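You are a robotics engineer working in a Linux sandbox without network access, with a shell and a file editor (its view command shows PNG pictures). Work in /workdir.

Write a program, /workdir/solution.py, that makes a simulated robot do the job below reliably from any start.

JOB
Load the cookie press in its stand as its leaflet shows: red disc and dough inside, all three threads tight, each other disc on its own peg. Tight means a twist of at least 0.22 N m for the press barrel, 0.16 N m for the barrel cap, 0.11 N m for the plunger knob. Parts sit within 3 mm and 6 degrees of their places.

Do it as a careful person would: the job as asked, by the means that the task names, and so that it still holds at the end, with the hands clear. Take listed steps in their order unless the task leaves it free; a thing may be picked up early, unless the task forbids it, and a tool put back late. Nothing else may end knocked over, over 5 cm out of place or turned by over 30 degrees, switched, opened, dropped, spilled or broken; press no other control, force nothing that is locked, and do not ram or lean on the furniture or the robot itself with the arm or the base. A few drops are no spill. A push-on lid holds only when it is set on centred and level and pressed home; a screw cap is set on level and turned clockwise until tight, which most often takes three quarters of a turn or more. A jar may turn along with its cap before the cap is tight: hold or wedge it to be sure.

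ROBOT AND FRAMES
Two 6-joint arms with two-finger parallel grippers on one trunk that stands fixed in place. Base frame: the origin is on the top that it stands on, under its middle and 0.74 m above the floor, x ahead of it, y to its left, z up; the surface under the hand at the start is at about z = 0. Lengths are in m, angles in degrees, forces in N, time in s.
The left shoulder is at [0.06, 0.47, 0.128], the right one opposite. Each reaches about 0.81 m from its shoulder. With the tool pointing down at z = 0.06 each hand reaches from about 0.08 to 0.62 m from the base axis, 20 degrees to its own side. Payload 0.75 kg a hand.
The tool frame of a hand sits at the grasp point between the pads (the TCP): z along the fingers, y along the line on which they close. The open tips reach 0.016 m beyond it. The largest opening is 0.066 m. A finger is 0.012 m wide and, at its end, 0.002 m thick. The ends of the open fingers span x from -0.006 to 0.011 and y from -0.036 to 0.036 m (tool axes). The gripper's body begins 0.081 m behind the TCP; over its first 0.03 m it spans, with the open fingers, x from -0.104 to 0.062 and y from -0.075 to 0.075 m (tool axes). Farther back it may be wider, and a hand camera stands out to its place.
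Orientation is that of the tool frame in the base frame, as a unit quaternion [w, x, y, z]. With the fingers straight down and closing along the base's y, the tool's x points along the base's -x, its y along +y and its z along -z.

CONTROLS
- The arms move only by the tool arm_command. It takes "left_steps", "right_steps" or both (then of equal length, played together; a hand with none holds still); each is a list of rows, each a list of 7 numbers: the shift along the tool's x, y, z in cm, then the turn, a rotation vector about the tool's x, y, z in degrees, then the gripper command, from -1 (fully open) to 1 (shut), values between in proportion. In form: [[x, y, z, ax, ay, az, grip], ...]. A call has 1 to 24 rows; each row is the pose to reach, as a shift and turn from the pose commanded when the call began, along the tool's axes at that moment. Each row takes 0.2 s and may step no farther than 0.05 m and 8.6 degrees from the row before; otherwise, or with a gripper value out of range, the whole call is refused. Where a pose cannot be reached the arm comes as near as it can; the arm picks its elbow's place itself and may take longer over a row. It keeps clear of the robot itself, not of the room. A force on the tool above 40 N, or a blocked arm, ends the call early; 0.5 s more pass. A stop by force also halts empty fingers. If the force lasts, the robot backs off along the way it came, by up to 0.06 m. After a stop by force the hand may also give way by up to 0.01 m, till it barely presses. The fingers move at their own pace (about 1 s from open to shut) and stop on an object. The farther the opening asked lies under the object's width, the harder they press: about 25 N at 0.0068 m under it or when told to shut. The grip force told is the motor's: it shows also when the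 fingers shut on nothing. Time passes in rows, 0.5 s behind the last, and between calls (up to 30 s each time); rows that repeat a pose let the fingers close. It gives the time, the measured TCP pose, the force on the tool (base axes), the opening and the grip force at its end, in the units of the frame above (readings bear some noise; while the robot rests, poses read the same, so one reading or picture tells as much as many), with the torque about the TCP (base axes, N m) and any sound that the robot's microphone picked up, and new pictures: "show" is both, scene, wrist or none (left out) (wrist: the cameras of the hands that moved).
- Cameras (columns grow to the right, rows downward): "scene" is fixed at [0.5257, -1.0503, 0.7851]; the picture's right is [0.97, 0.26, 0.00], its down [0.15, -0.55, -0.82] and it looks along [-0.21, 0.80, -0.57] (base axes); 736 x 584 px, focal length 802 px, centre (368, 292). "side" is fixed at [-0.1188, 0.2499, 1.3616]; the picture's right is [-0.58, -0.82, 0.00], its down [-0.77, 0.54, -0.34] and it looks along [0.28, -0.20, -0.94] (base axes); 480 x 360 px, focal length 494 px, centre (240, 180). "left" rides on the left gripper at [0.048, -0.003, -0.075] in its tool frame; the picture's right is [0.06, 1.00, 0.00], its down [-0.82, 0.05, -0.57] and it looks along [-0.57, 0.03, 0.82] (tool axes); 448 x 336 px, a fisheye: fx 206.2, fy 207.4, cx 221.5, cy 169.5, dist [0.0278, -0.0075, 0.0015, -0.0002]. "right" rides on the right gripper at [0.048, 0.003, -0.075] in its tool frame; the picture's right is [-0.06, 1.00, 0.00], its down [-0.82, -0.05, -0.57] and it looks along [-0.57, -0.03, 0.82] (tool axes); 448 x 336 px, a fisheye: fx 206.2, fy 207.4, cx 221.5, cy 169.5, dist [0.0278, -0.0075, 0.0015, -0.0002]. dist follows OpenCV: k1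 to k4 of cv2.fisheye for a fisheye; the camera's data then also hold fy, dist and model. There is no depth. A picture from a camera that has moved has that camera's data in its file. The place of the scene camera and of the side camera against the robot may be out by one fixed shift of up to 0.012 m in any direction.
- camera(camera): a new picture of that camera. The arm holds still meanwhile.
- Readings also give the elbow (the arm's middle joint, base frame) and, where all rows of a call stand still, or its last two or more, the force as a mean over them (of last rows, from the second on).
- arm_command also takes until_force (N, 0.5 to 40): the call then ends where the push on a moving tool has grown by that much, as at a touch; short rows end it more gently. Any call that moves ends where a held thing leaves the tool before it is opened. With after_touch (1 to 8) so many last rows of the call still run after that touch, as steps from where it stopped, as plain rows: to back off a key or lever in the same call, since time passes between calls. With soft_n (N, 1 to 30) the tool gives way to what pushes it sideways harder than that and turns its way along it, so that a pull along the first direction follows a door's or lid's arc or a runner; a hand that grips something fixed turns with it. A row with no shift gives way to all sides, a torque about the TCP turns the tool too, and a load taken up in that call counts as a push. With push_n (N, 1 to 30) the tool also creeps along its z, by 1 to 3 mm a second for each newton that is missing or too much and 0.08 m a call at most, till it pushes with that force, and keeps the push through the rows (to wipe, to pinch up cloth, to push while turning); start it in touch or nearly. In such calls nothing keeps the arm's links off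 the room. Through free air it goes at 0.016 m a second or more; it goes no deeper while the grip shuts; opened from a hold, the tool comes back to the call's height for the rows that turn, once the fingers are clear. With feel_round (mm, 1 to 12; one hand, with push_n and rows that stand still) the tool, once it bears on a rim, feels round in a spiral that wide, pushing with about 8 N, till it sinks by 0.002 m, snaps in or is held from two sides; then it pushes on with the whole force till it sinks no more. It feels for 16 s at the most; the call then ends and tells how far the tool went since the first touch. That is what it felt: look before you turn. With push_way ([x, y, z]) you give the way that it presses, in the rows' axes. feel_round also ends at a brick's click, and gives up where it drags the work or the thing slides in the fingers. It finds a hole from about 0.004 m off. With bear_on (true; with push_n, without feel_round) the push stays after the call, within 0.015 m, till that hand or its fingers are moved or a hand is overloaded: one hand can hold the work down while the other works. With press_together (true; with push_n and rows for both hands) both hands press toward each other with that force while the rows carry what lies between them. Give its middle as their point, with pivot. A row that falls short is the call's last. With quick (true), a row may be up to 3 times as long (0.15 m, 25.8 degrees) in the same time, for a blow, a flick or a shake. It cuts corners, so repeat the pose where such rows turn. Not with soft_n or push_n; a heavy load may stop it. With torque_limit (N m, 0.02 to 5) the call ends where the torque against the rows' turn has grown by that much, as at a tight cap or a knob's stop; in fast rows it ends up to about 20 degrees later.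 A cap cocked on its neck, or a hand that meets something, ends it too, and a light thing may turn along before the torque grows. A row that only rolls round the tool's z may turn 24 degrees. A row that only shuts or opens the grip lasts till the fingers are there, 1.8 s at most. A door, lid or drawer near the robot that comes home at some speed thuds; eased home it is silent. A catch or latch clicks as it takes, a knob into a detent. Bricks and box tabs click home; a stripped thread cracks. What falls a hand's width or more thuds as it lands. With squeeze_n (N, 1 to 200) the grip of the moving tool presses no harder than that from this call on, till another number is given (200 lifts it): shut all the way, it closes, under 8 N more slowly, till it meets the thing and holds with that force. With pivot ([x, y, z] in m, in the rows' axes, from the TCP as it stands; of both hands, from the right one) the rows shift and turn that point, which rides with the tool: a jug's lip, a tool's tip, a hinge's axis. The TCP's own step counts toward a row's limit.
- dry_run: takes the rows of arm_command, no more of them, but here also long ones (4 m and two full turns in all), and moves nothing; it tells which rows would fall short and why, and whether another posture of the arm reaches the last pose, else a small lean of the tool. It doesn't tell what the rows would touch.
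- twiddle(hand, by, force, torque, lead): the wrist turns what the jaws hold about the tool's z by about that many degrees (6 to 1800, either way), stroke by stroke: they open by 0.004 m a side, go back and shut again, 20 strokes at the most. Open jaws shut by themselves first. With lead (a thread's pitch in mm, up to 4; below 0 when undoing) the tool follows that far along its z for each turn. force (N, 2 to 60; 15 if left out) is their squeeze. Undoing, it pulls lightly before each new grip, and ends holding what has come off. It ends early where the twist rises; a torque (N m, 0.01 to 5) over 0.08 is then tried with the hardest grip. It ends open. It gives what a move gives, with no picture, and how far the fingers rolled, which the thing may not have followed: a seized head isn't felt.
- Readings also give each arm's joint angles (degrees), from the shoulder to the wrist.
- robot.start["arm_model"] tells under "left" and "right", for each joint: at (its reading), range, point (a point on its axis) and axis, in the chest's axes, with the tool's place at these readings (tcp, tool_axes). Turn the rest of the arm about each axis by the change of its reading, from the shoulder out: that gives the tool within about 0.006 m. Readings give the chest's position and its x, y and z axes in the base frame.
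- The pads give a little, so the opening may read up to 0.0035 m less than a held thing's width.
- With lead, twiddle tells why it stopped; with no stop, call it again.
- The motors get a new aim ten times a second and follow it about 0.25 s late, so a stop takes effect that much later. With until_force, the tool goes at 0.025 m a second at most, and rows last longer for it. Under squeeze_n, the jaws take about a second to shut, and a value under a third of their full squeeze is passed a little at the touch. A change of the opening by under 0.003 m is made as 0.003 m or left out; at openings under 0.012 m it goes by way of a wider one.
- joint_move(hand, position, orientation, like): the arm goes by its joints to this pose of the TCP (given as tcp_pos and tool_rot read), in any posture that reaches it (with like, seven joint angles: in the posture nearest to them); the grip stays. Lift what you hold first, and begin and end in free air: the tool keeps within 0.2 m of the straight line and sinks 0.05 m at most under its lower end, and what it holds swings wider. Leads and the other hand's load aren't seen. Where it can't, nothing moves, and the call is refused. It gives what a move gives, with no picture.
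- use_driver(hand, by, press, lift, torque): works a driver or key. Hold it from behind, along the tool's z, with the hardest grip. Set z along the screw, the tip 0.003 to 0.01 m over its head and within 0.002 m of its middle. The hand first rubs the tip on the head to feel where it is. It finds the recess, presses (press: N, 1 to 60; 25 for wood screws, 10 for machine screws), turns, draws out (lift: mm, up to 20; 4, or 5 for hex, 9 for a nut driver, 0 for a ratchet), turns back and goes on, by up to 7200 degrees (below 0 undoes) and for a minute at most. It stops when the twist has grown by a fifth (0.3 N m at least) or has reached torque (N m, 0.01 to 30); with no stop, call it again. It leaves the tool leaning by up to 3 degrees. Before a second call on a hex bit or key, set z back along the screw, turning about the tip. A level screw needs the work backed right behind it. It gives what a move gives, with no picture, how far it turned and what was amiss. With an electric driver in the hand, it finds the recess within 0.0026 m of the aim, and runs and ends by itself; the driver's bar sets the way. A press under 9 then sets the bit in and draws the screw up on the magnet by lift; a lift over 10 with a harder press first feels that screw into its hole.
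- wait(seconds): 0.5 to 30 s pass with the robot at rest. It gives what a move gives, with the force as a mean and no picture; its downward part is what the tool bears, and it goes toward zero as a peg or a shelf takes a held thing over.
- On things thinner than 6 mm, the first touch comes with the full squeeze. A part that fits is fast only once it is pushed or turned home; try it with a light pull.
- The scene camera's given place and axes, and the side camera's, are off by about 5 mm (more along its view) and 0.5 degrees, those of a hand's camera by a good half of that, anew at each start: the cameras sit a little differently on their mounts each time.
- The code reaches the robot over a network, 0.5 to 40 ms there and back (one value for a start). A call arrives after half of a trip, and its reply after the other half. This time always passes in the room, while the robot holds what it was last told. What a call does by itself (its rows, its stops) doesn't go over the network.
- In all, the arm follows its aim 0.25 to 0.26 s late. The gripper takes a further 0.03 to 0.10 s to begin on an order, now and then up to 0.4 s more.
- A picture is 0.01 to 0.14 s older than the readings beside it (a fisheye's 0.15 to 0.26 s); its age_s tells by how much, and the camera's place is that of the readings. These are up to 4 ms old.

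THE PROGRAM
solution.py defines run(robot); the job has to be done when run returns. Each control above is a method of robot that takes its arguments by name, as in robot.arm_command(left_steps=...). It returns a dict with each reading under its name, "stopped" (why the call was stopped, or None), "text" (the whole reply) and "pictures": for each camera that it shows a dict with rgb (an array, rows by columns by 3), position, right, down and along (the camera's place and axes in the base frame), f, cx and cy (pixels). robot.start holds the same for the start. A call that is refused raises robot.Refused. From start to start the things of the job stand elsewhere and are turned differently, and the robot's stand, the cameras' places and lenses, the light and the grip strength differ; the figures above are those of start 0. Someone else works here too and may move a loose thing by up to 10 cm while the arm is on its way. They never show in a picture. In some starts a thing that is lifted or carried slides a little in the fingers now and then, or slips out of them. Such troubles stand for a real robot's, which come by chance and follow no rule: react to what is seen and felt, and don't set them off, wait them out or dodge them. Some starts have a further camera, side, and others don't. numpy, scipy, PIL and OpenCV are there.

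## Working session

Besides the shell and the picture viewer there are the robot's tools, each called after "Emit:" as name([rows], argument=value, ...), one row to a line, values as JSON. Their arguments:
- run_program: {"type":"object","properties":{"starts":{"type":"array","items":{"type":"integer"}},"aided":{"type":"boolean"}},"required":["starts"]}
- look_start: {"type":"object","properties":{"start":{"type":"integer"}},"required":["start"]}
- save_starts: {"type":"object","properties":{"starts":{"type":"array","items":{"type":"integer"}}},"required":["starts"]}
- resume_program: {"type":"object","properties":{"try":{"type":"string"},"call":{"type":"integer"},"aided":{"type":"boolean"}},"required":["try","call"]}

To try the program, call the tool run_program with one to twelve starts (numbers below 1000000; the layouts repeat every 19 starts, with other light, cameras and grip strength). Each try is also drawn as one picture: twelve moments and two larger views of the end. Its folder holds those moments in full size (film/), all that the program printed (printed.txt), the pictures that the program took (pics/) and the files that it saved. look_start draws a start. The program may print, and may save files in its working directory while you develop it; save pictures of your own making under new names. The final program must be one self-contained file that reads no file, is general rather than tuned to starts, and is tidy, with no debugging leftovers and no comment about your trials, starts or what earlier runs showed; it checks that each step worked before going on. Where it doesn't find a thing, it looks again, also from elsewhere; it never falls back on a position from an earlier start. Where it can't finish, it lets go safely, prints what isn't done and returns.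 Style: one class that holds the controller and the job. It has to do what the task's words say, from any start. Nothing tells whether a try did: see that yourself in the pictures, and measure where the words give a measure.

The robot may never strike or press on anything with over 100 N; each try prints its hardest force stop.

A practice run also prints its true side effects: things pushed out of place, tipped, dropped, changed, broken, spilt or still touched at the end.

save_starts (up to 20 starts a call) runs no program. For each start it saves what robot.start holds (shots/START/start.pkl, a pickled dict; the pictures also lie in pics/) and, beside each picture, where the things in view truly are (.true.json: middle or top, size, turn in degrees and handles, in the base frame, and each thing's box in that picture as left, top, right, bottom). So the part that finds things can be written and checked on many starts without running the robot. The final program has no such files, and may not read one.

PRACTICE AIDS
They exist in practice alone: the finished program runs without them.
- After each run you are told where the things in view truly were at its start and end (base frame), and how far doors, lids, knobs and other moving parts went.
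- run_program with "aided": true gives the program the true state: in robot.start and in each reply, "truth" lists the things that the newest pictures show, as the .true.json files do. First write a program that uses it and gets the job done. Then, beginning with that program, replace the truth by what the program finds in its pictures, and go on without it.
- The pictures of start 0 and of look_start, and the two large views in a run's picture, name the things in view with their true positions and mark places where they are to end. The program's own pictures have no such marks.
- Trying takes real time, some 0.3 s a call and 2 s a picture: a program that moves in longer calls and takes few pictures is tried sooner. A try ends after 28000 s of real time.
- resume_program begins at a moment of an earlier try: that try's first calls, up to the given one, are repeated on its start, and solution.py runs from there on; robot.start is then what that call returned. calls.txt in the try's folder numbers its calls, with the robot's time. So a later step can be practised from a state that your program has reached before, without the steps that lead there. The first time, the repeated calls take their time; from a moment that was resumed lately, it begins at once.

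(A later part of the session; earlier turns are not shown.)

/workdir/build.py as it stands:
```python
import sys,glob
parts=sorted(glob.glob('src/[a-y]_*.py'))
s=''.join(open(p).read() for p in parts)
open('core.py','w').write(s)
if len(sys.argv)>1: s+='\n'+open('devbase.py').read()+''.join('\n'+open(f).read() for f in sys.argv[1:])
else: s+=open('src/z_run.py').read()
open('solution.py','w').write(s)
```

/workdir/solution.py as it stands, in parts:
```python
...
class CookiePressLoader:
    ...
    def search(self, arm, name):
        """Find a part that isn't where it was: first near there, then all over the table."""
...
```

View /workdir/v/a.png

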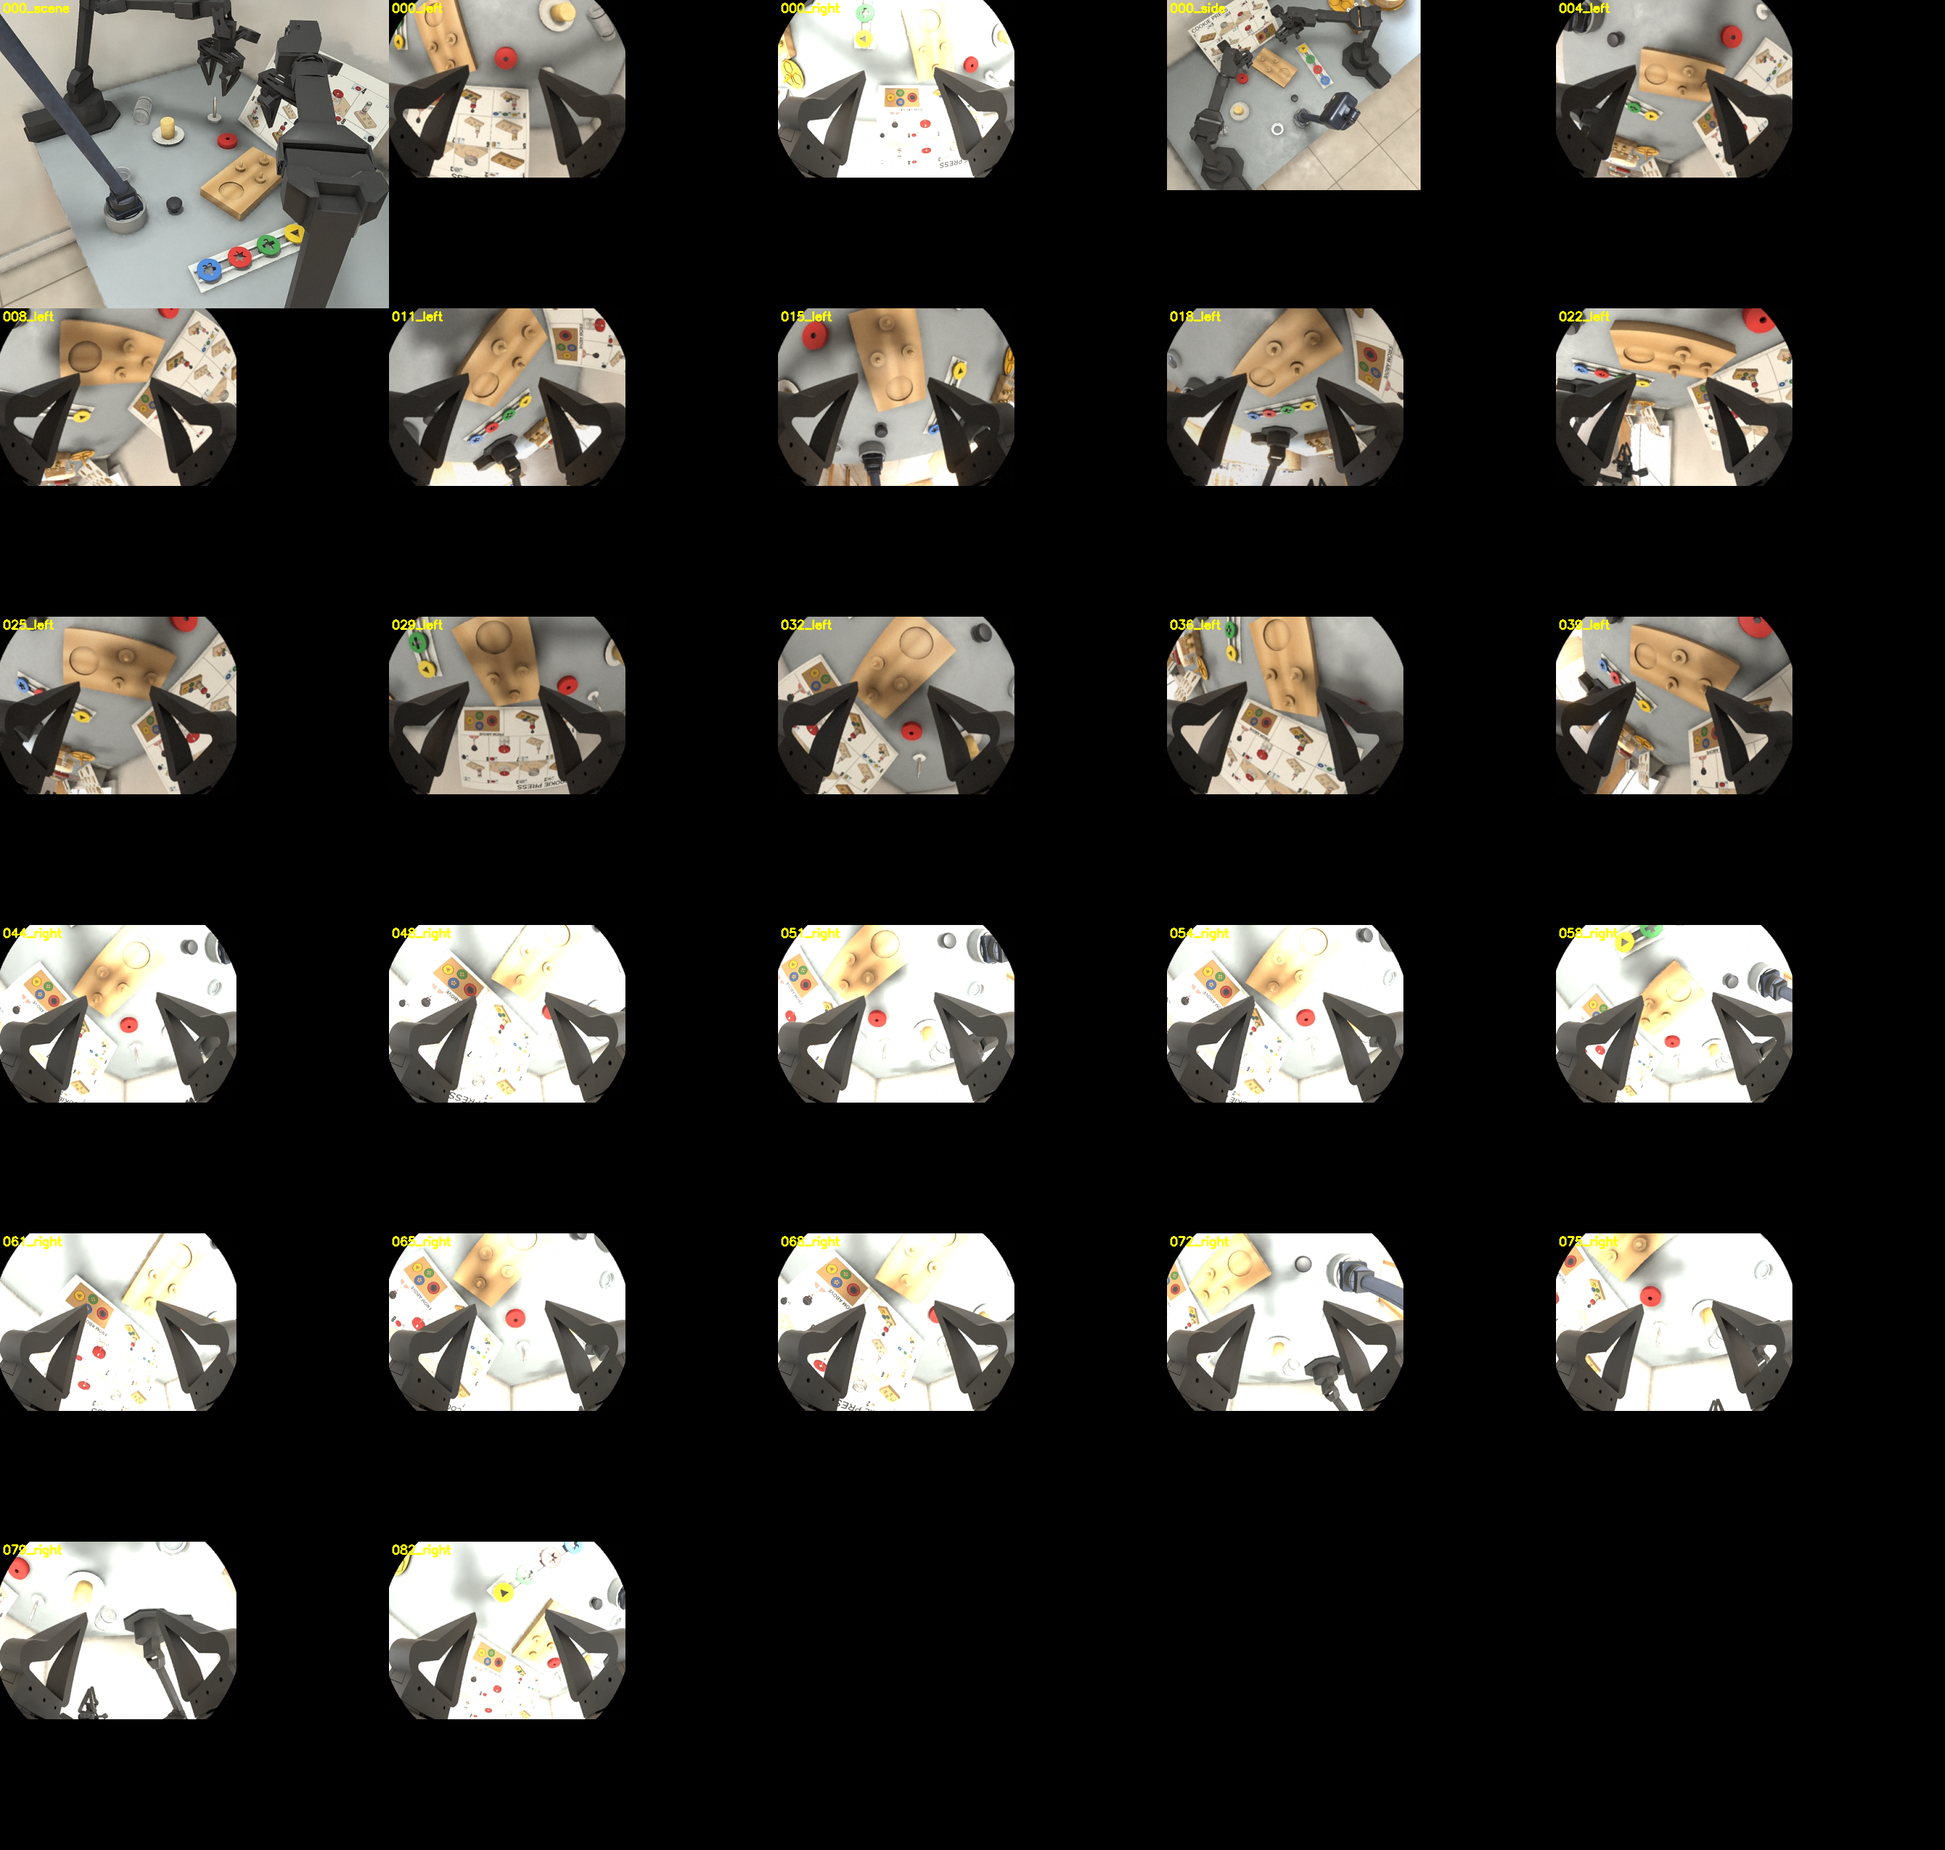

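```bash
cd /workdir && cat src/b_vision.py src/b_vision2.py
```

```text
# ---------------------------------------------------------------- cameras

def project(view, points):
    """Pixels of points in a fisheye picture."""
    local = (points - view.pose[:3, 3]) @ view.pose[:3, :3]
    radius = np.hypot(local[..., 0], local[..., 1]) + 1e-12
    angle = np.arctan2(radius, local[..., 2])
    bent = angle * np.polyval(view.lens, np.minimum(angle, 1.6) ** 2)
    return view.centre + view.focal * local[..., :2] * (bent / radius)[..., None]


def sample(image, pixels):
    """Bilinear samples of an image at a two-dimensional array of pixels; zero outside it."""
    pixels = pixels.astype(np.float32)
    return cv2.remap(image, pixels[..., 0], pixels[..., 1], cv2.INTER_LINEAR)


def blurred(image, sigma):
    return cv2.GaussianBlur(image, (0, 0), sigma)


def open_pixels(view, tool, gap):
    """One where the picture shows the room, zero on the fingers and outside the lens's circle."""
    rows, columns = view.rgb.shape[:2]
    mask = np.zeros((rows, columns), np.uint8)
    cv2.circle(mask, tuple(int(c) for c in view.centre), int(1.1 * view.focal[0]), 1, -1)
    corners = FINGER_OUTLINE + (0, gap / 2, 0)
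    outline = np.linspace(corners, np.roll(corners, -1, 0), 8, axis=1).reshape(-1, 3)
    for side in (-1, 1):
        cv2.fillPoly(mask, [project(view, apply(tool, outline * (1, side, 1))).round().astype(np.int32)], 0)
    return cv2.erode(mask, np.ones((2 * view.margin + 1,) * 2, np.uint8)).astype(np.float32)


def balanced(rgb, free):
    """The picture with its greys made neutral."""
    rgb = rgb.astype(np.float32)
    pixels = rgb[::3, ::3][free[::3, ::3] > 0]
    greys = pixels[(np.ptp(pixels, axis=1) < 0.2 * pixels.max(1)) & (pixels.max(1) < 245) & (pixels.min(1) > 50)]
    if len(greys) < 200:
        return rgb
    tint = np.median(greys / greys.mean(1, keepdims=True), axis=0)
    return (rgb / tint).astype(np.float32)


def channel(view, name):
    """An image that is bright where the picture has the named colour; for "any", the picture itself."""
    r, g, b = view.rgb[..., 0], view.rgb[..., 1], view.rgb[..., 2]
    return {"light": lambda: (r + g + b) / 3, "dark": lambda: -(r + g + b) / 3, "wood": lambda: r - b,
            "red": lambda: r - 1.5 * g + 0.5 * b, "green": lambda: g - np.maximum(r, b), "blue": lambda: b - g,
            "yellow": lambda: np.minimum(r, g) - b, "steel": lambda: b, "any": lambda: view.rgb}[name]()


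def hide(view, points):
    """The same view with the outline of some points masked."""
    hull = cv2.convexHull(project(view, points).round().astype(np.int32))
    cover = cv2.dilate(cv2.fillConvexPoly(np.zeros_like(view.free), hull, 1), np.ones((5, 5)))
    return SimpleNamespace(**{**vars(view), "free": view.free * (1 - cover)})


def hull_points(name):
    """Points that enclose a part."""
    return np.vstack([circle(radius, z, None, count=16).points for radius, z in np.array(PROFILES[name]) / 1e3])


def tint(view, colour, frame, radius):
    """How strongly a level circle has a colour, in the median."""
    pixels = project(view, apply(frame, circle(radius, 0, None, count=24).points))[None]
    return np.median(sample(channel(view, colour), pixels) / (sample(channel(view, "light"), pixels) + 10))


# ---------------------------------------------------------------- fitting shapes to edges
# A shape is a function from the eye's place in its own frame to the curves that show from
# there. A curve runs so that its colour lies on the left, seen from the eye.

def curve(points, tangents, colour, weight=1.0):
    return SimpleNamespace(points=points, tangents=tangents, colour=colour, weight=weight)


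def line(start, end, colour, weight=1.0, spacing=0.005):
    start, end = np.array(start, float), np.array(end, float)
    count = max(2, int(length(end - start) / spacing))
    points = start + (np.arange(count)[:, None] + 0.5) / count * (end - start)
    return curve(points, np.tile(end - start, (count, 1)), colour, weight)


def circle(radius, z, colour, inside=True, weight=1.0, centre=(0, 0), shown=None, count=60):
    """A circle seen from above, with its colour inside or outside; `shown` picks points by place and outward way."""
    angles = np.arange(count) * 2 * np.pi / count
    outward = np.c_[np.cos(angles), np.sin(angles), np.zeros(count)]
    points = radius * outward + (*centre, z)
    keep = shown(points, outward) if shown else slice(None)
    return curve(points[keep], np.cross(UP, outward)[keep] * (1 if inside else -1), colour, weight)


def outline(eye, profile, colour, weight=1.0):
    """The outline of a solid turned about z; its profile (radius, z in mm) runs from foot to top."""
    profile = np.array([(0, profile[0][1]), *profile, (0, profile[-1][1])]) / 1e3
    normals = np.diff(profile, axis=0)[:, ::-1] * (1, -1)

    def facing(points, outward, k):
        return ((eye - points) * (normals[k, 0] * outward + normals[k, 1] * UP)).sum(1) > 0

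    curves = [circle(*profile[k], colour, upper, weight, count=int(16 + 1600 * profile[k, 0]),
                     shown=lambda p, o: (facing(p, o, k) == upper) & (facing(p, o, k - 1) != upper))
              for k in range(1, len(profile) - 1) for upper in (True, False)]
    for low, high, normal in zip(profile[1:-2], profile[2:-1], normals[1:-1]):
        cosine = (low[0] - normal[1] / normal[0] * (eye[2] - low[1])) / (length(eye[:2]) + 1e-9)
        for side in (1, -1) if abs(cosine) < 1 else ():
            outward = turn_z(heading(eye) + side * np.arccos(cosine))[:, 0]
            ends = [radius * outward + z * UP for radius, z in (low, high)]
            curves.append(line(*ends[::side], colour, weight, 0.004))
    heights = np.linspace(0, profile[-1, 1], 30)
    radii = np.interp(heights, *profile[1:-1, ::-1].T, left=0)
    for each in curves:
        rays = (eye - each.points)[:, None]
        crossings = each.points[:, None] + rays * ((heights - each.points[:, 2:]) / (rays[..., 2] + 1e-9))[..., None]
        bare = (length(crossings[..., :2]) > radii - 1e-4).all(1)
        each.points, each.tangents = each.points[bare], each.tangents[bare]
    return curves


def stand_shape(eye):
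    corners = np.c_[STAND_HALF * [(-1, -1), (1, -1), (1, 1), (-1, 1)], np.full(4, STAND_TOP)]
    curves = []
    for start, end in zip(corners, np.roll(corners, -1, 0)):
        facing = (eye - start) @ np.cross(end - start, UP) / length(end - start) / length(eye)
        if not 0 < facing < 0.15:
            curves.append(line(start, end, "wood"))
        if facing > 0.15:
            curves.append(line(start * (1, 1, 0), end * (1, 1, 0), "wood", 0.2))
    curves.append(circle(WELL_RADIUS, STAND_TOP, "light", inside=False, centre=(WELL_X, 0), count=48))
    return curves + [circle(BOSS_RADIUS, BOSS_TOP, "light", weight=0.5, centre=peg, count=20) for peg in PEGS.values()]


def part_shape(name):
    """The edges by which a part is known."""
    def near(points, outward, eye):
        return ((eye - points) * outward).sum(1) > 0.3 * length(eye - points)

    def ring(eye):
        def past_rim(points, _):
            return length((points + (eye - points) * 0.0175 / (eye[2] - 0.0025))[:, :2]) < 0.026

        return [circle(0.0305, 0.019, "steel"), circle(0.0275, 0.019, "steel", inside=False),
                circle(0.0207, 0.0025, "any", inside=False, shown=past_rim)]

    def barrel(eye):
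        bands = product((0.018, 0.082), (-1, 1))
        if length(eye[:2]) < 0.3 * length(eye):
            return [circle(0.026 + 0.0012 * way, z, "dark", way > 0, count=30) for z, way in bands]
        return [circle(0.0265, z + 0.0017 * way, "dark", way < 0, shown=lambda p, o: near(p, o, eye)) for z, way in bands]

    def plunger(eye):
        shoulder = circle(0.0036, 0.0775, "any", shown=lambda p, o: near(p, o, eye), count=24)
        return outline(eye, PROFILES["plunger"], "any") + [shoulder]

    def cap(eye):
        return outline(eye, PROFILES["cap"], "red") + [circle(0.0065, 0.017, "red", inside=False, count=16)]

    def plain(eye):
        return outline(eye, PROFILES[name], {"dough": "wood", "knob": "dark"}.get(name, name))

    return {"ring": ring, "barrel": barrel, "plunger": plunger, "cap": cap}.get(name, plain)


def loose_shape(name, frame):
    """The edges by which a part is known as it lies. Tipped over, ring and cap are cups with a hole in their floor."""
    if name not in ("ring", "cap") or not is_tipped(name, frame):
        return part_shape(name)
    colour, hole, mouth, floor, back = ("any", 0.0207, 0.0195, 0.0025, 0) if name == "ring" else ("red", 0.0065, 0, 0.013, 0.017)

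    def cup(eye):
        def past_rim(points, _):
            return length((points + (eye - points) * (mouth - floor) / (eye[2] - floor))[:, :2]) < 0.026

        curves, side = outline(eye, PROFILES[name], colour), np.sign(mouth - back) * (eye[2] - back) / length(eye)
        if side > 0.45:
            curves.append(circle(hole, floor, colour, inside=eye[2] < floor, weight=3, shown=past_rim, count=40))
        if side < -0.45:
            curves.append(circle(hole, back, colour, inside=eye[2] < back, weight=3, count=40))
        return curves

    return cup


def rod_shape(eye):
    """The sides of the plunger's rod, where they show against the cap."""
    return [curve(each.points, -each.tangents, "red") for each in outline(eye, [(5.8, 51), (5.8, 75.5)], "red")[-2:]]


def held_dough_shape(way, gap):
    """The dough between the pads: flattened to `gap` along a unit vector, and shaded by the hand."""
    share = max(0.99 - gap / (2 * PARTS["dough"].radius), 0)
    return lambda eye: [curve(each.points - share * np.outer(each.points @ way, way), each.tangents, each.colour)
                        for each in outline(eye, PROFILES["dough"], "any")]


def find_edges(view, shape, frame, reach):
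    """For each point of a shape: the strongest edge within `reach` pixels across its curve."""
    steps = np.arange(-reach - 1, reach + 1.01, 0.5)
    images, found = {}, [(np.zeros((0, 3)), np.zeros((0, 2)), np.zeros((0, 2)), np.zeros(0), np.zeros(0))]
    for each in shape(apply(inverse(frame), view.pose[:3, 3])):
        if not len(each.points):
            continue
        if each.colour not in images:
            images[each.colour] = blurred(channel(view, each.colour), max(0.5, reach / 10))
        pixels = project(view, apply(frame, each.points))
        along = project(view, apply(frame, each.points + 1e-4 * each.tangents)) - pixels
        along /= length(along)[:, None] + 1e-15
        across = along[:, ::-1] * (-1, 1)
        probes = pixels[:, None] + steps[:, None] * across[:, None]
        profile = sum(sample(images[each.colour], probes + k * along[:, None]) for k in (-1, 0, 1)) / 3
        slope = (profile[:, :-4] - profile[:, 4:]) / 2
        free = sample(view.free, probes)[:, 2:-2] > 0.99
        slope = (length(slope) / 2 if each.colour == "any" else slope) * free
        peak = np.argmax(slope * np.exp(-0.5 * (steps[2:-2] / reach) ** 2), axis=1)
        inner = np.clip(peak, 1, slope.shape[1] - 2)
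        before, top, after = (slope[np.arange(len(peak)), inner + k] for k in (-1, 0, 1))
        offset = steps[inner + 2] + np.clip(0.25 * (before - after) / np.minimum(before - 2 * top + after, -1e-6), -0.4, 0.4)
        visible = free[:, slope.shape[1] // 2] * each.weight
        strength = np.clip((top - 1.2) / 5, 0, 1) * (peak == inner) * (before > 0) * (after > 0)
        found.append((each.points, pixels + offset[:, None] * across, across, visible, strength))
    return [np.concatenate(column) for column in zip(*found)]


def fit(views, shape, frame, doubt, reaches=(8, 4, 2.5, 2.5), pivot=None):
    """Move a shape's pose till its curves lie on the pictures' edges.

    `doubt` is the spread of the first guess: three shifts and three turns in the frame `pivot`.
    `share` in the result is the part of the visible outline that fits.
    """
    pivot = pose(frame[:3, 3]) if pivot is None else pivot
    local = inverse(pivot) @ frame
    prior = 1 / np.asarray(doubt, float) ** 2
    x = np.zeros(6)
    for reach in reaches:
        edges = [(view, *find_edges(view, shape, pivot @ nudge(x) @ local, reach)) for view in views]
        visible, strength = (np.concatenate([each[k] for each in edges]) for k in (4, 5))

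        def misses(x):
            moved = pivot @ nudge(x) @ local
            return np.concatenate([((project(view, apply(moved, points)) - pixels) * across).sum(1)
                                   for view, points, pixels, across, _, _ in edges])

        miss = misses(x)
        slopes = np.stack([(misses(x + 1e-5 * e) - miss) / 1e-5 for e in np.eye(6)], axis=1)
        step = np.zeros(6)
        for scale in reach * np.array([0.8, 0.5, 0.3, 0.2, 0.2]):
            weights = visible * strength / (1 + ((miss + slopes @ step) / scale) ** 2) / (0.25 * reach) ** 2
            information = slopes.T @ (slopes * weights[:, None])
            step = -np.linalg.solve(information + np.diag(prior), slopes.T @ (weights * miss) + prior * x)
        x = x + step
    tolerance = 0.7 + 0.06 / min(length((view.pose - frame)[:3, 3]) for view in views)
    support = (visible * np.minimum(2 * strength, 1) * (np.abs(misses(x)) < tolerance)).sum()
    return SimpleNamespace(pose=pivot @ nudge(x) @ local, information=information, support=support,
                           share=support / max(visible.sum(), 1), visible=visible.sum())


def leaning_barrels(view, frame):
    """Fits of a barrel that leans from `frame` to one side or another, with its ring on the well's edge."""
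    centre = middle("barrel", frame)
    guesses = [about(centre, 10 * DEG * turn_z(yaw)[:, 0]) @ shifted(frame, 0.004 * UP) for yaw in np.arange(0, 360, 60) * DEG]
    return [fit([view], part_shape("barrel"), guess, LEANING, (10, 5, 2.5, 2.5), pose(centre)) for guess in guesses]


def ring_signs(views, foot):
    """How much pictures show of the ring and the red disc at a barrel's foot."""
    ring = foot @ pose((PARTS["ring"].seat - THREADS["barrel"].seat) * UP)
    return sum(fit([view], lambda eye: outline(eye, PROFILES["ring"], "any"), ring, VIEWED, (3, 2.5)).share
               + tint(view, "red", foot, 0.015) for view in views)


def best_supported(fits):
    return max(fits, key=lambda each: each.support)


def shows(name, seen):
    """Whether a fit is good enough to be the part; one of the barrel's two bands alone is not."""
    return seen.visible > 8 and seen.share > (0.65 if name == "barrel" else 0.45)


# ---------------------------------------------------------------- searching the table

def table_grid(cell, z, bounds=TABLE):
    x, y = np.meshgrid(*(np.arange(bounds[0][k], bounds[1][k], cell) for k in (0, 1)))
    return np.stack([x, y, np.full(x.shape, z)], axis=-1)


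def kernel_grid(cell, radius):
    steps = np.arange(-int(radius / cell), int(radius / cell) + 1) * cell
    return np.meshgrid(steps, steps)


def matched(image, kernel):
    return cv2.filter2D(image.astype(np.float32), -1, kernel.astype(np.float32), borderType=cv2.BORDER_CONSTANT)


def is_wood(rgb):
    r, g, b = rgb[..., 0], rgb[..., 1], rgb[..., 2]
    return (r - b > 0.3 * r + 4) & (g - b > 0.3 * (r - b)) & (g - b < 0.72 * (r - b))


def stand_guess(view):
    """The pose at which the stand's top covers the most wood in one picture, up to a half turn."""
    cell = 0.005
    grid = table_grid(cell, STAND_TOP)
    pixels = project(view, grid)
    wood = np.where(is_wood(sample(view.rgb, pixels)), 1.0, -1.0) * (sample(view.free, pixels) > 0.99)
    x, y = kernel_grid(cell, 0.16)
    best, guess = -np.inf, None
    for yaw in np.arange(0, 180, 4) * DEG:
        beyond = np.maximum(np.abs(x * np.cos(yaw) + y * np.sin(yaw)) - STAND_HALF[0],
                            np.abs(y * np.cos(yaw) - x * np.sin(yaw)) - STAND_HALF[1])
        score = matched(wood, (beyond < 0) - 0.7 * ((beyond > 0) & (beyond < 0.02)))
        if score.max() > best:
            best, guess = score.max(), on_table(*grid.reshape(-1, 3)[score.argmax(), :2], yaw)
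    return guess


def leaflet_shape(eye):
    foot = np.array([[0, LEAFLET_HALF_WIDTH, 0], [0, -LEAFLET_HALF_WIDTH, 0]])
    rise = 0.2 * np.array([LEAFLET_DEPTH, 0, LEAFLET_HEIGHT])
    return [line(foot[0], foot[1], "light", spacing=0.02), line(foot[0] + rise, foot[0], "light", spacing=0.012),
            line(foot[1], foot[1] + rise, "light", spacing=0.012)]


def likely_poses(views, shape, rest, yaws=(0,), bounds=TABLE, cell=0.002, count=4):
    """Where on the table the pictures agree best with a shape that rests in the pose `rest`, best first."""
    curves = shape(apply(inverse(rest), UP))
    marks = [(each.colour.replace("any", "light"), point, np.cross(UP, rest[:3, :3] @ tangent)) for each in curves
             for point, tangent in zip(apply(rest, each.points), each.tangents)]
    marks = [mark for mark in marks if length(mark[2]) > 1e-6]
    marks = marks[::1 + len(marks) // 36]
    border = int(max(length(point[:2]) for _, point, _ in marks) / cell) + 3
    padded = bounds + border * cell * np.array([[-1], [1]])
    grid = table_grid(cell, 0, padded)[border:-border, border:-border]
    rows, columns = grid.shape[:2]
    scores, weights = np.zeros((len(yaws), rows, columns), np.float32), np.full((rows, columns), 0.05, np.float32)

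    def window(image, shift):
        column, row = np.round(shift[:2] / cell).astype(int) + border
        return image[row:row + rows, column:column + columns]

    for view in views:
        planes = {}
        for colour, z in {(colour, round(point[2], 3)) for colour, point, _ in marks}:
            pixels = project(view, table_grid(cell, z, padded))
            image = sample(blurred(channel(view, colour), 0.6), pixels)
            planes[colour, z] = [cv2.Sobel(image, -1, *order, scale=1 / 8) * (sample(view.free, pixels) > 0.99)
                                 for order in ((1, 0), (0, 1))]
        weight = sample(view.free, project(view, grid + rest[2, 3] * UP)) * (0.3 / length(grid - view.pose[:3, 3])) ** 4
        weights += weight
        for score, yaw in zip(scores, yaws):
            total = np.zeros((rows, columns), np.float32)
            for colour, point, inward in marks:
                way = turn_z(yaw) @ inward / length(inward)
                along_x, along_y = (window(image, turn_z(yaw) @ point) for image in planes[colour, round(point[2], 3)])
                across = cv2.addWeighted(along_x, way[0], along_y, way[1], 0)
                along = cv2.addWeighted(along_x, way[1], along_y, -way[0], 0)
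                total += np.clip((across - np.abs(along)) / 4, 0, 1)
            score += weight * cv2.dilate(total, np.ones((3, 3))) / len(marks)
    scores /= weights
    poses = []
    for _ in range(count):
        turned, row, column = np.unravel_index(scores.argmax(), scores.shape)
        poses.append((scores.max(), on_table(*grid[row, column, :2], yaws[turned]) @ rest))
        scores[:, length(grid - grid[row, column]) < 0.02] = 0
    return poses


def candidates(views, name, bounds=TABLE, fallen=False):
    """Where pictures from afar may show a loose part: merits and poses."""
    found = []
    for rest, yaws, odds in resting_poses(name, fallen):
        shape = loose_shape(name, rest)
        for score, guess in likely_poses(views, shape, rest, yaws, bounds, count=8):
            centre = middle(name, guess)
            rim = circle(0.028, min(centre[2], 0.015), None, centre=centre[:2], count=12).points
            showing = [view for view in views if sample(view.free, project(view, rim)[None]).mean() > 0.8]
            fits = [fit([view], shape, guess, AFAR, (4, 2.5, 2.5), pose(centre))
                    for view in sorted(showing, key=lambda view: length(view.pose[:3, 3] - centre))[:3]]
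            if fits:
                scatter = length(np.std([each.pose[:3, 3] for each in fits], axis=0))
                merit = np.mean([each.share for each in fits]) + 0.3 * score - 15 * scatter + odds
                found.append((merit, best_supported(fits).pose))
    return found


def clutter(views):
    """How much detail the pictures show over each cell of the table."""
    grid, total, weights = table_grid(CLUTTER_CELL, 0.025), 0, 0.05
    for view in views:
        pixels = project(view, grid)
        free = (sample(view.free, pixels) > 0.99).astype(np.float32)
        image = np.log(sample(blurred(channel(view, "light"), 0.8), pixels) + 10)
        detail = np.clip(np.hypot(*np.gradient(image)) / 0.06 - 0.5, 0, 1) * free
        weight = cv2.erode(free, np.ones((9, 9))) * (0.3 / length(grid - view.pose[:3, 3])) ** 4
        total, weights = total + weight * np.sqrt(blurred(detail, 4)), weights + weight
    return (total / weights) ** 2


def newcomers(views, before):
    """The points at which the table was bare, as its clutter was `before`, and now isn't: merits and points."""
    change = clutter(views) - 1.5 * cv2.dilate(before, np.ones((5, 5)))
    peaks = (change == cv2.dilate(change, np.ones((21, 21)))) & (change > 0.15)
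    return zip(0.55 + 0.5 * change[peaks], table_grid(CLUTTER_CELL, 0)[peaks])


def closest_match(views, name, guess):
    """The pose near `guess` that close pictures from several sides agree on for a part, and the share of it that fits."""
    guesses, matches, around = [guess], [], middle(name, guess)[:2] + [[-0.045], [0.045]]
    for rest, yaws, _ in resting_poses(name, fallen=True):
        [(_, each)] = likely_poses(views, loose_shape(name, rest), rest, yaws, around, count=1)
        guesses += [each, each @ end_for_end(name)] if name in ("ring", "cap") and len(yaws) > 1 else [each]
    for each in guesses:
        shape, pivot = loose_shape(name, each), pose(middle(name, each))
        frame = fit(views, shape, each, FALLEN, (12, 8, 5, 3, 3), pivot).pose
        fits = [fit([view], shape, frame, VIEWED, (3, 2.5), pivot) for view in views]
        matches.append((frame, sum(one.support for one in fits) / (sum(one.visible for one in fits) + 5)))
    return max(matches, key=lambda match: match[1])
```

```bash
cd /workdir && python3 build.py && tail -4 solution.py && grep -c truth solution.py; cat > t104.py <<'E'
import glob,cv2,numpy as np,re
R={}
for p in glob.glob('runs/*_start*/pics')+glob.glob('shots/*/pics'):
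    s=int(re.search(r'(?:start|shots/)(\d+)',p)[1])
    for a in('left','right'):
        if (s,a) in R: continue
        f=glob.glob(f'{p}/000_{a}.png')
        if f:
            im=cv2.imread(f[0])[10:120,100:350]; R[s,a]=(round(float((im.min(2)>245).mean()),2),int(np.median(im)))
print(len(R)//2,'starts'); L=sorted(R.items(),key=lambda x:-x[1][1]); print(L[:14]); print(L[-6:])
E
python3 t104.py
```

```text
def run(robot):
    CookiePressLoader(robot).work()
0
64 starts
[((158, 'right'), (0.53, 254)), ((138, 'right'), (0.01, 198)), ((10, 'left'), (0.0, 194)), ((127, 'right'), (0.0, 192)), ((180, 'right'), (0.01, 191)), ((156, 'right'), (0.0, 189)), ((2, 'right'), (0.0, 188)), ((17, 'left'), (0.0, 185)), ((131, 'right'), (0.0, 184)), ((123, 'right'), (0.0, 184)), ((127, 'left'), (0.0, 183)), ((199, 'right'), (0.01, 182)), ((138, 'left'), (0.0, 181)), ((151, 'left'), (0.01, 177))]
[((4, 'right'), (0.0, 129)), ((15, 'left'), (0.0, 128)), ((0, 'left'), (0.0, 127)), ((11, 'right'), (0.0, 125)), ((13, 'right'), (0.0, 119)), ((133, 'right'), (0.0, 113))]
```

Emit:
save_starts(starts=[1000,1001,1002,1003,1004,1005,1006,1007,1008,1009,1010,1011,1012,1013,1014,1015,1016,1017,1018,1019])

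```text
shots/1000: start.pkl, pics/000_scene.true.json, pics/000_right.true.json, pics/000_left.true.json, pics/000_side.true.json
shots/1001: start.pkl, pics/000_scene.true.json, pics/000_right.true.json, pics/000_left.true.json, pics/000_side.true.json
shots/1002: start.pkl, pics/000_scene.true.json, pics/000_right.true.json, pics/000_left.true.json, pics/000_side.true.json
shots/1003: start.pkl, pics/000_scene.true.json, pics/000_right.true.json, pics/000_left.true.json, pics/000_side.true.json
shots/1004: start.pkl, pics/000_scene.true.json, pics/000_right.true.json, pics/000_left.true.json, pics/000_side.true.json
shots/1005: start.pkl, pics/000_scene.true.json, pics/000_right.true.json, pics/000_left.true.json, pics/000_side.true.json
shots/1006: start.pkl, pics/000_scene.true.json, pics/000_right.true.json, pics/000_left.true.json, pics/000_side.true.json
shots/1007: start.pkl, pics/000_scene.true.json, pics/000_right.true.json, pics/000_left.true.json, pics/000_side.true.json
shots/1008: start.pkl, pics/000_scene.true.json, pics/000_right.true.json, pics/000_left.true.json, pics/000_side.true.json
shots/1009: start.pkl, pics/000_scene.true.json, pics/000_right.true.json, pics/000_left.true.json, pics/000_side.true.json
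shots/1010: start.pkl, pics/000_scene.true.json, pics/000_right.true.json, pics/000_left.true.json, pics/000_side.true.json
shots/1011: start.pkl, pics/000_scene.true.json, pics/000_right.true.json, pics/000_left.true.json, pics/000_side.true.json
shots/1012: start.pkl, pics/000_scene.true.json, pics/000_right.true.json, pics/000_left.true.json, pics/000_side.true.json
shots/1013: start.pkl, pics/000_scene.true.json, pics/000_right.true.json, pics/000_left.true.json, pics/000_side.true.json
shots/1014: start.pkl, pics/000_scene.true.json, pics/000_right.true.json, pics/000_left.true.json, pics/000_side.true.json
shots/1015: start.pkl, pics/000_scene.true.json, pics/000_right.true.json, pics/000_left.true.json, pics/000_side.true.json
shots/1016: start.pkl, pics/000_scene.true.json, pics/000_right.true.json, pics/000_left.true.json, pics/000_side.true.json
shots/1017: start.pkl, pics/000_scene.true.json, pics/000_right.true.json, pics/000_left.true.json, pics/000_side.true.json
shots/1018: start.pkl, pics/000_scene.true.json, pics/000_right.true.json, pics/000_left.true.json, pics/000_side.true.json
shots/1019: start.pkl, pics/000_scene.true.json, pics/000_right.true.json, pics/000_left.true.json, pics/000_side.true.json
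```

```bash
cd /workdir && python3 t104.py
```

```text
84 starts
[((158, 'right'), (0.53, 254)), ((1019, 'left'), (0.2, 233)), ((1016, 'left'), (0.01, 207)), ((1019, 'right'), (0.02, 203)), ((138, 'right'), (0.01, 198)), ((1002, 'right'), (0.01, 198)), ((10, 'left'), (0.0, 194)), ((127, 'right'), (0.0, 192)), ((180, 'right'), (0.01, 191)), ((1016, 'right'), (0.01, 191)), ((1002, 'left'), (0.0, 190)), ((156, 'right'), (0.0, 189)), ((2, 'right'), (0.0, 188)), ((17, 'left'), (0.0, 185))]
[((15, 'left'), (0.0, 128)), ((1001, 'left'), (0.0, 128)), ((0, 'left'), (0.0, 127)), ((11, 'right'), (0.0, 125)), ((13, 'right'), (0.0, 119)), ((133, 'right'), (0.0, 113))]
```

Emit:
save_starts(starts=[1020,1021,1022,1023,1024,1025,1026,1027,1028,1029,1030,1031,1032,1033,1034,1035,1036,1037,1038,1039])

```text
shots/1020: start.pkl, pics/000_scene.true.json, pics/000_right.true.json, pics/000_left.true.json, pics/000_side.true.json
shots/1021: start.pkl, pics/000_scene.true.json, pics/000_right.true.json, pics/000_left.true.json, pics/000_side.true.json
shots/1022: start.pkl, pics/000_scene.true.json, pics/000_right.true.json, pics/000_left.true.json, pics/000_side.true.json
shots/1023: start.pkl, pics/000_scene.true.json, pics/000_right.true.json, pics/000_left.true.json, pics/000_side.true.json
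shots/1024: start.pkl, pics/000_scene.true.json, pics/000_right.true.json, pics/000_left.true.json, pics/000_side.true.json
shots/1025: start.pkl, pics/000_scene.true.json, pics/000_right.true.json, pics/000_left.true.json, pics/000_side.true.json
shots/1026: start.pkl, pics/000_scene.true.json, pics/000_right.true.json, pics/000_left.true.json, pics/000_side.true.json
shots/1027: start.pkl, pics/000_scene.true.json, pics/000_right.true.json, pics/000_left.true.json, pics/000_side.true.json
shots/1028: start.pkl, pics/000_scene.true.json, pics/000_right.true.json, pics/000_left.true.json, pics/000_side.true.json
shots/1029: start.pkl, pics/000_scene.true.json, pics/000_right.true.json, pics/000_left.true.json, pics/000_side.true.json
shots/1030: start.pkl, pics/000_scene.true.json, pics/000_right.true.json, pics/000_left.true.json, pics/000_side.true.json
shots/1031: start.pkl, pics/000_scene.true.json, pics/000_right.true.json, pics/000_left.true.json, pics/000_side.true.json
shots/1032: start.pkl, pics/000_scene.true.json, pics/000_right.true.json, pics/000_left.true.json, pics/000_side.true.json
shots/1033: start.pkl, pics/000_scene.true.json, pics/000_right.true.json, pics/000_left.true.json, pics/000_side.true.json
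shots/1034: start.pkl, pics/000_scene.true.json, pics/000_right.true.json, pics/000_left.true.json, pics/000_side.true.json
shots/1035: start.pkl, pics/000_scene.true.json, pics/000_right.true.json, pics/000_left.true.json, pics/000_side.true.json
shots/1036: start.pkl, pics/000_scene.true.json, pics/000_right.true.json, pics/000_left.true.json, pics/000_side.true.json
shots/1037: start.pkl, pics/000_scene.true.json, pics/000_right.true.json, pics/000_left.true.json, pics/000_side.true.json
shots/1038: start.pkl, pics/000_scene.true.json, pics/000_right.true.json, pics/000_left.true.json, pics/000_side.true.json
shots/1039: start.pkl, pics/000_scene.true.json, pics/000_right.true.json, pics/000_left.true.json, pics/000_side.true.json
```

Emit:
save_starts(starts=[1040,1041,1042,1043,1044,1045,1046,1047,1048,1049,1050,1051,1052,1053,1054,1055,1056,1057,1058,1059])

```text
shots/1040: start.pkl, pics/000_scene.true.json, pics/000_right.true.json, pics/000_left.true.json, pics/000_side.true.json
shots/1041: start.pkl, pics/000_scene.true.json, pics/000_right.true.json, pics/000_left.true.json, pics/000_side.true.json
shots/1042: start.pkl, pics/000_scene.true.json, pics/000_right.true.json, pics/000_left.true.json, pics/000_side.true.json
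shots/1043: start.pkl, pics/000_scene.true.json, pics/000_right.true.json, pics/000_left.true.json, pics/000_side.true.json
shots/1044: start.pkl, pics/000_scene.true.json, pics/000_right.true.json, pics/000_left.true.json, pics/000_side.true.json
shots/1045: start.pkl, pics/000_scene.true.json, pics/000_right.true.json, pics/000_left.true.json, pics/000_side.true.json
shots/1046: start.pkl, pics/000_scene.true.json, pics/000_right.true.json, pics/000_left.true.json, pics/000_side.true.json
shots/1047: start.pkl, pics/000_scene.true.json, pics/000_right.true.json, pics/000_left.true.json, pics/000_side.true.json
shots/1048: start.pkl, pics/000_scene.true.json, pics/000_right.true.json, pics/000_left.true.json, pics/000_side.true.json
shots/1049: start.pkl, pics/000_scene.true.json, pics/000_right.true.json, pics/000_left.true.json, pics/000_side.true.json
shots/1050: start.pkl, pics/000_scene.true.json, pics/000_right.true.json, pics/000_left.true.json, pics/000_side.true.json
shots/1051: start.pkl, pics/000_scene.true.json, pics/000_right.true.json, pics/000_left.true.json, pics/000_side.true.json
shots/1052: start.pkl, pics/000_scene.true.json, pics/000_right.true.json, pics/000_left.true.json, pics/000_side.true.json
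shots/1053: start.pkl, pics/000_scene.true.json, pics/000_right.true.json, pics/000_left.true.json, pics/000_side.true.json
shots/1054: start.pkl, pics/000_scene.true.json, pics/000_right.true.json, pics/000_left.true.json, pics/000_side.true.json
shots/1055: start.pkl, pics/000_scene.true.json, pics/000_right.true.json, pics/000_left.true.json, pics/000_side.true.json
shots/1056: start.pkl, pics/000_scene.true.json, pics/000_right.true.json, pics/000_left.true.json, pics/000_side.true.json
shots/1057: start.pkl, pics/000_scene.true.json, pics/000_right.true.json, pics/000_left.true.json, pics/000_side.true.json
shots/1058: start.pkl, pics/000_scene.true.json, pics/000_right.true.json, pics/000_left.true.json, pics/000_side.true.json
shots/1059: start.pkl, pics/000_scene.true.json, pics/000_right.true.json, pics/000_left.true.json, pics/000_side.true.json
```

Emit:
save_starts(starts=[1060,1061,1062,1063,1064,1065,1066,1067,1068,1069,1070,1071,1072,1073,1074,1075,1076,1077,1078,1079])

```text
shots/1060: start.pkl, pics/000_scene.true.json, pics/000_right.true.json, pics/000_left.true.json, pics/000_side.true.json
shots/1061: start.pkl, pics/000_scene.true.json, pics/000_right.true.json, pics/000_left.true.json, pics/000_side.true.json
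shots/1062: start.pkl, pics/000_scene.true.json, pics/000_right.true.json, pics/000_left.true.json, pics/000_side.true.json
shots/1063: start.pkl, pics/000_scene.true.json, pics/000_right.true.json, pics/000_left.true.json, pics/000_side.true.json
shots/1064: start.pkl, pics/000_scene.true.json, pics/000_right.true.json, pics/000_left.true.json, pics/000_side.true.json
shots/1065: start.pkl, pics/000_scene.true.json, pics/000_right.true.json, pics/000_left.true.json, pics/000_side.true.json
shots/1066: start.pkl, pics/000_scene.true.json, pics/000_right.true.json, pics/000_left.true.json, pics/000_side.true.json
shots/1067: start.pkl, pics/000_scene.true.json, pics/000_right.true.json, pics/000_left.true.json, pics/000_side.true.json
shots/1068: start.pkl, pics/000_scene.true.json, pics/000_right.true.json, pics/000_left.true.json, pics/000_side.true.json
shots/1069: start.pkl, pics/000_scene.true.json, pics/000_right.true.json, pics/000_left.true.json, pics/000_side.true.json
shots/1070: start.pkl, pics/000_scene.true.json, pics/000_right.true.json, pics/000_left.true.json, pics/000_side.true.json
shots/1071: start.pkl, pics/000_scene.true.json, pics/000_right.true.json, pics/000_left.true.json, pics/000_side.true.json
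shots/1072: start.pkl, pics/000_scene.true.json, pics/000_right.true.json, pics/000_left.true.json, pics/000_side.true.json
shots/1073: start.pkl, pics/000_scene.true.json, pics/000_right.true.json, pics/000_left.true.json, pics/000_side.true.json
shots/1074: start.pkl, pics/000_scene.true.json, pics/000_right.true.json, pics/000_left.true.json, pics/000_side.true.json
shots/1075: start.pkl, pics/000_scene.true.json, pics/000_right.true.json, pics/000_left.true.json, pics/000_side.true.json
shots/1076: start.pkl, pics/000_scene.true.json, pics/000_right.true.json, pics/000_left.true.json, pics/000_side.true.json
shots/1077: start.pkl, pics/000_scene.true.json, pics/000_right.true.json, pics/000_left.true.json, pics/000_side.true.json
shots/1078: start.pkl, pics/000_scene.true.json, pics/000_right.true.json, pics/000_left.true.json, pics/000_side.true.json
shots/1079: start.pkl, pics/000_scene.true.json, pics/000_right.true.json, pics/000_left.true.json, pics/000_side.true.json
```

Emit:
save_starts(starts=[1080,1081,1082,1083,1084,1085,1086,1087,1088,1089,1090,1091,1092,1093,1094,1095,1096,1097,1098,1099])

```text
shots/1080: start.pkl, pics/000_scene.true.json, pics/000_right.true.json, pics/000_left.true.json, pics/000_side.true.json
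shots/1081: start.pkl, pics/000_scene.true.json, pics/000_right.true.json, pics/000_left.true.json, pics/000_side.true.json
shots/1082: start.pkl, pics/000_scene.true.json, pics/000_right.true.json, pics/000_left.true.json, pics/000_side.true.json
shots/1083: start.pkl, pics/000_scene.true.json, pics/000_right.true.json, pics/000_left.true.json, pics/000_side.true.json
shots/1084: start.pkl, pics/000_scene.true.json, pics/000_right.true.json, pics/000_left.true.json, pics/000_side.true.json
shots/1085: start.pkl, pics/000_scene.true.json, pics/000_right.true.json, pics/000_left.true.json, pics/000_side.true.json
shots/1086: start.pkl, pics/000_scene.true.json, pics/000_right.true.json, pics/000_left.true.json, pics/000_side.true.json
shots/1087: start.pkl, pics/000_scene.true.json, pics/000_right.true.json, pics/000_left.true.json, pics/000_side.true.json
shots/1088: start.pkl, pics/000_scene.true.json, pics/000_right.true.json, pics/000_left.true.json, pics/000_side.true.json
shots/1089: start.pkl, pics/000_scene.true.json, pics/000_right.true.json, pics/000_left.true.json, pics/000_side.true.json
shots/1090: start.pkl, pics/000_scene.true.json, pics/000_right.true.json, pics/000_left.true.json, pics/000_side.true.json
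shots/1091: start.pkl, pics/000_scene.true.json, pics/000_right.true.json, pics/000_left.true.json, pics/000_side.true.json
shots/1092: start.pkl, pics/000_scene.true.json, pics/000_right.true.json, pics/000_left.true.json, pics/000_side.true.json
shots/1093: start.pkl, pics/000_scene.true.json, pics/000_right.true.json, pics/000_left.true.json, pics/000_side.true.json
shots/1094: start.pkl, pics/000_scene.true.json, pics/000_right.true.json, pics/000_left.true.json, pics/000_side.true.json
shots/1095: start.pkl, pics/000_scene.true.json, pics/000_right.true.json, pics/000_left.true.json, pics/000_side.true.json
shots/1096: start.pkl, pics/000_scene.true.json, pics/000_right.true.json, pics/000_left.true.json, pics/000_side.true.json
shots/1097: start.pkl, pics/000_scene.true.json, pics/000_right.true.json, pics/000_left.true.json, pics/000_side.true.json
shots/1098: start.pkl, pics/000_scene.true.json, pics/000_right.true.json, pics/000_left.true.json, pics/000_side.true.json
shots/1099: start.pkl, pics/000_scene.true.json, pics/000_right.true.json, pics/000_left.true.json, pics/000_side.true.json
```

Emit:
save_starts(starts=[1100,1101,1102,1103,1104,1105,1106,1107,1108,1109,1110,1111,1112,1113,1114,1115,1116,1117,1118,1119])

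```text
shots/1100: start.pkl, pics/000_scene.true.json, pics/000_right.true.json, pics/000_left.true.json, pics/000_side.true.json
shots/1101: start.pkl, pics/000_scene.true.json, pics/000_right.true.json, pics/000_left.true.json, pics/000_side.true.json
shots/1102: start.pkl, pics/000_scene.true.json, pics/000_right.true.json, pics/000_left.true.json, pics/000_side.true.json
shots/1103: start.pkl, pics/000_scene.true.json, pics/000_right.true.json, pics/000_left.true.json, pics/000_side.true.json
shots/1104: start.pkl, pics/000_scene.true.json, pics/000_right.true.json, pics/000_left.true.json, pics/000_side.true.json
shots/1105: start.pkl, pics/000_scene.true.json, pics/000_right.true.json, pics/000_left.true.json, pics/000_side.true.json
shots/1106: start.pkl, pics/000_scene.true.json, pics/000_right.true.json, pics/000_left.true.json, pics/000_side.true.json
shots/1107: start.pkl, pics/000_scene.true.json, pics/000_right.true.json, pics/000_left.true.json, pics/000_side.true.json
shots/1108: start.pkl, pics/000_scene.true.json, pics/000_right.true.json, pics/000_left.true.json, pics/000_side.true.json
shots/1109: start.pkl, pics/000_scene.true.json, pics/000_right.true.json, pics/000_left.true.json, pics/000_side.true.json
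shots/1110: start.pkl, pics/000_scene.true.json, pics/000_right.true.json, pics/000_left.true.json, pics/000_side.true.json
shots/1111: start.pkl, pics/000_scene.true.json, pics/000_right.true.json, pics/000_left.true.json, pics/000_side.true.json
shots/1112: start.pkl, pics/000_scene.true.json, pics/000_right.true.json, pics/000_left.true.json, pics/000_side.true.json
shots/1113: start.pkl, pics/000_scene.true.json, pics/000_right.true.json, pics/000_left.true.json, pics/000_side.true.json
shots/1114: start.pkl, pics/000_scene.true.json, pics/000_right.true.json, pics/000_left.true.json, pics/000_side.true.json
shots/1115: start.pkl, pics/000_scene.true.json, pics/000_right.true.json, pics/000_left.true.json, pics/000_side.true.json
shots/1116: start.pkl, pics/000_scene.true.json, pics/000_right.true.json, pics/000_left.true.json, pics/000_side.true.json
shots/1117: start.pkl, pics/000_scene.true.json, pics/000_right.true.json, pics/000_left.true.json, pics/000_side.true.json
shots/1118: start.pkl, pics/000_scene.true.json, pics/000_right.true.json, pics/000_left.true.json, pics/000_side.true.json
shots/1119: start.pkl, pics/000_scene.true.json, pics/000_right.true.json, pics/000_left.true.json, pics/000_side.true.json
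```

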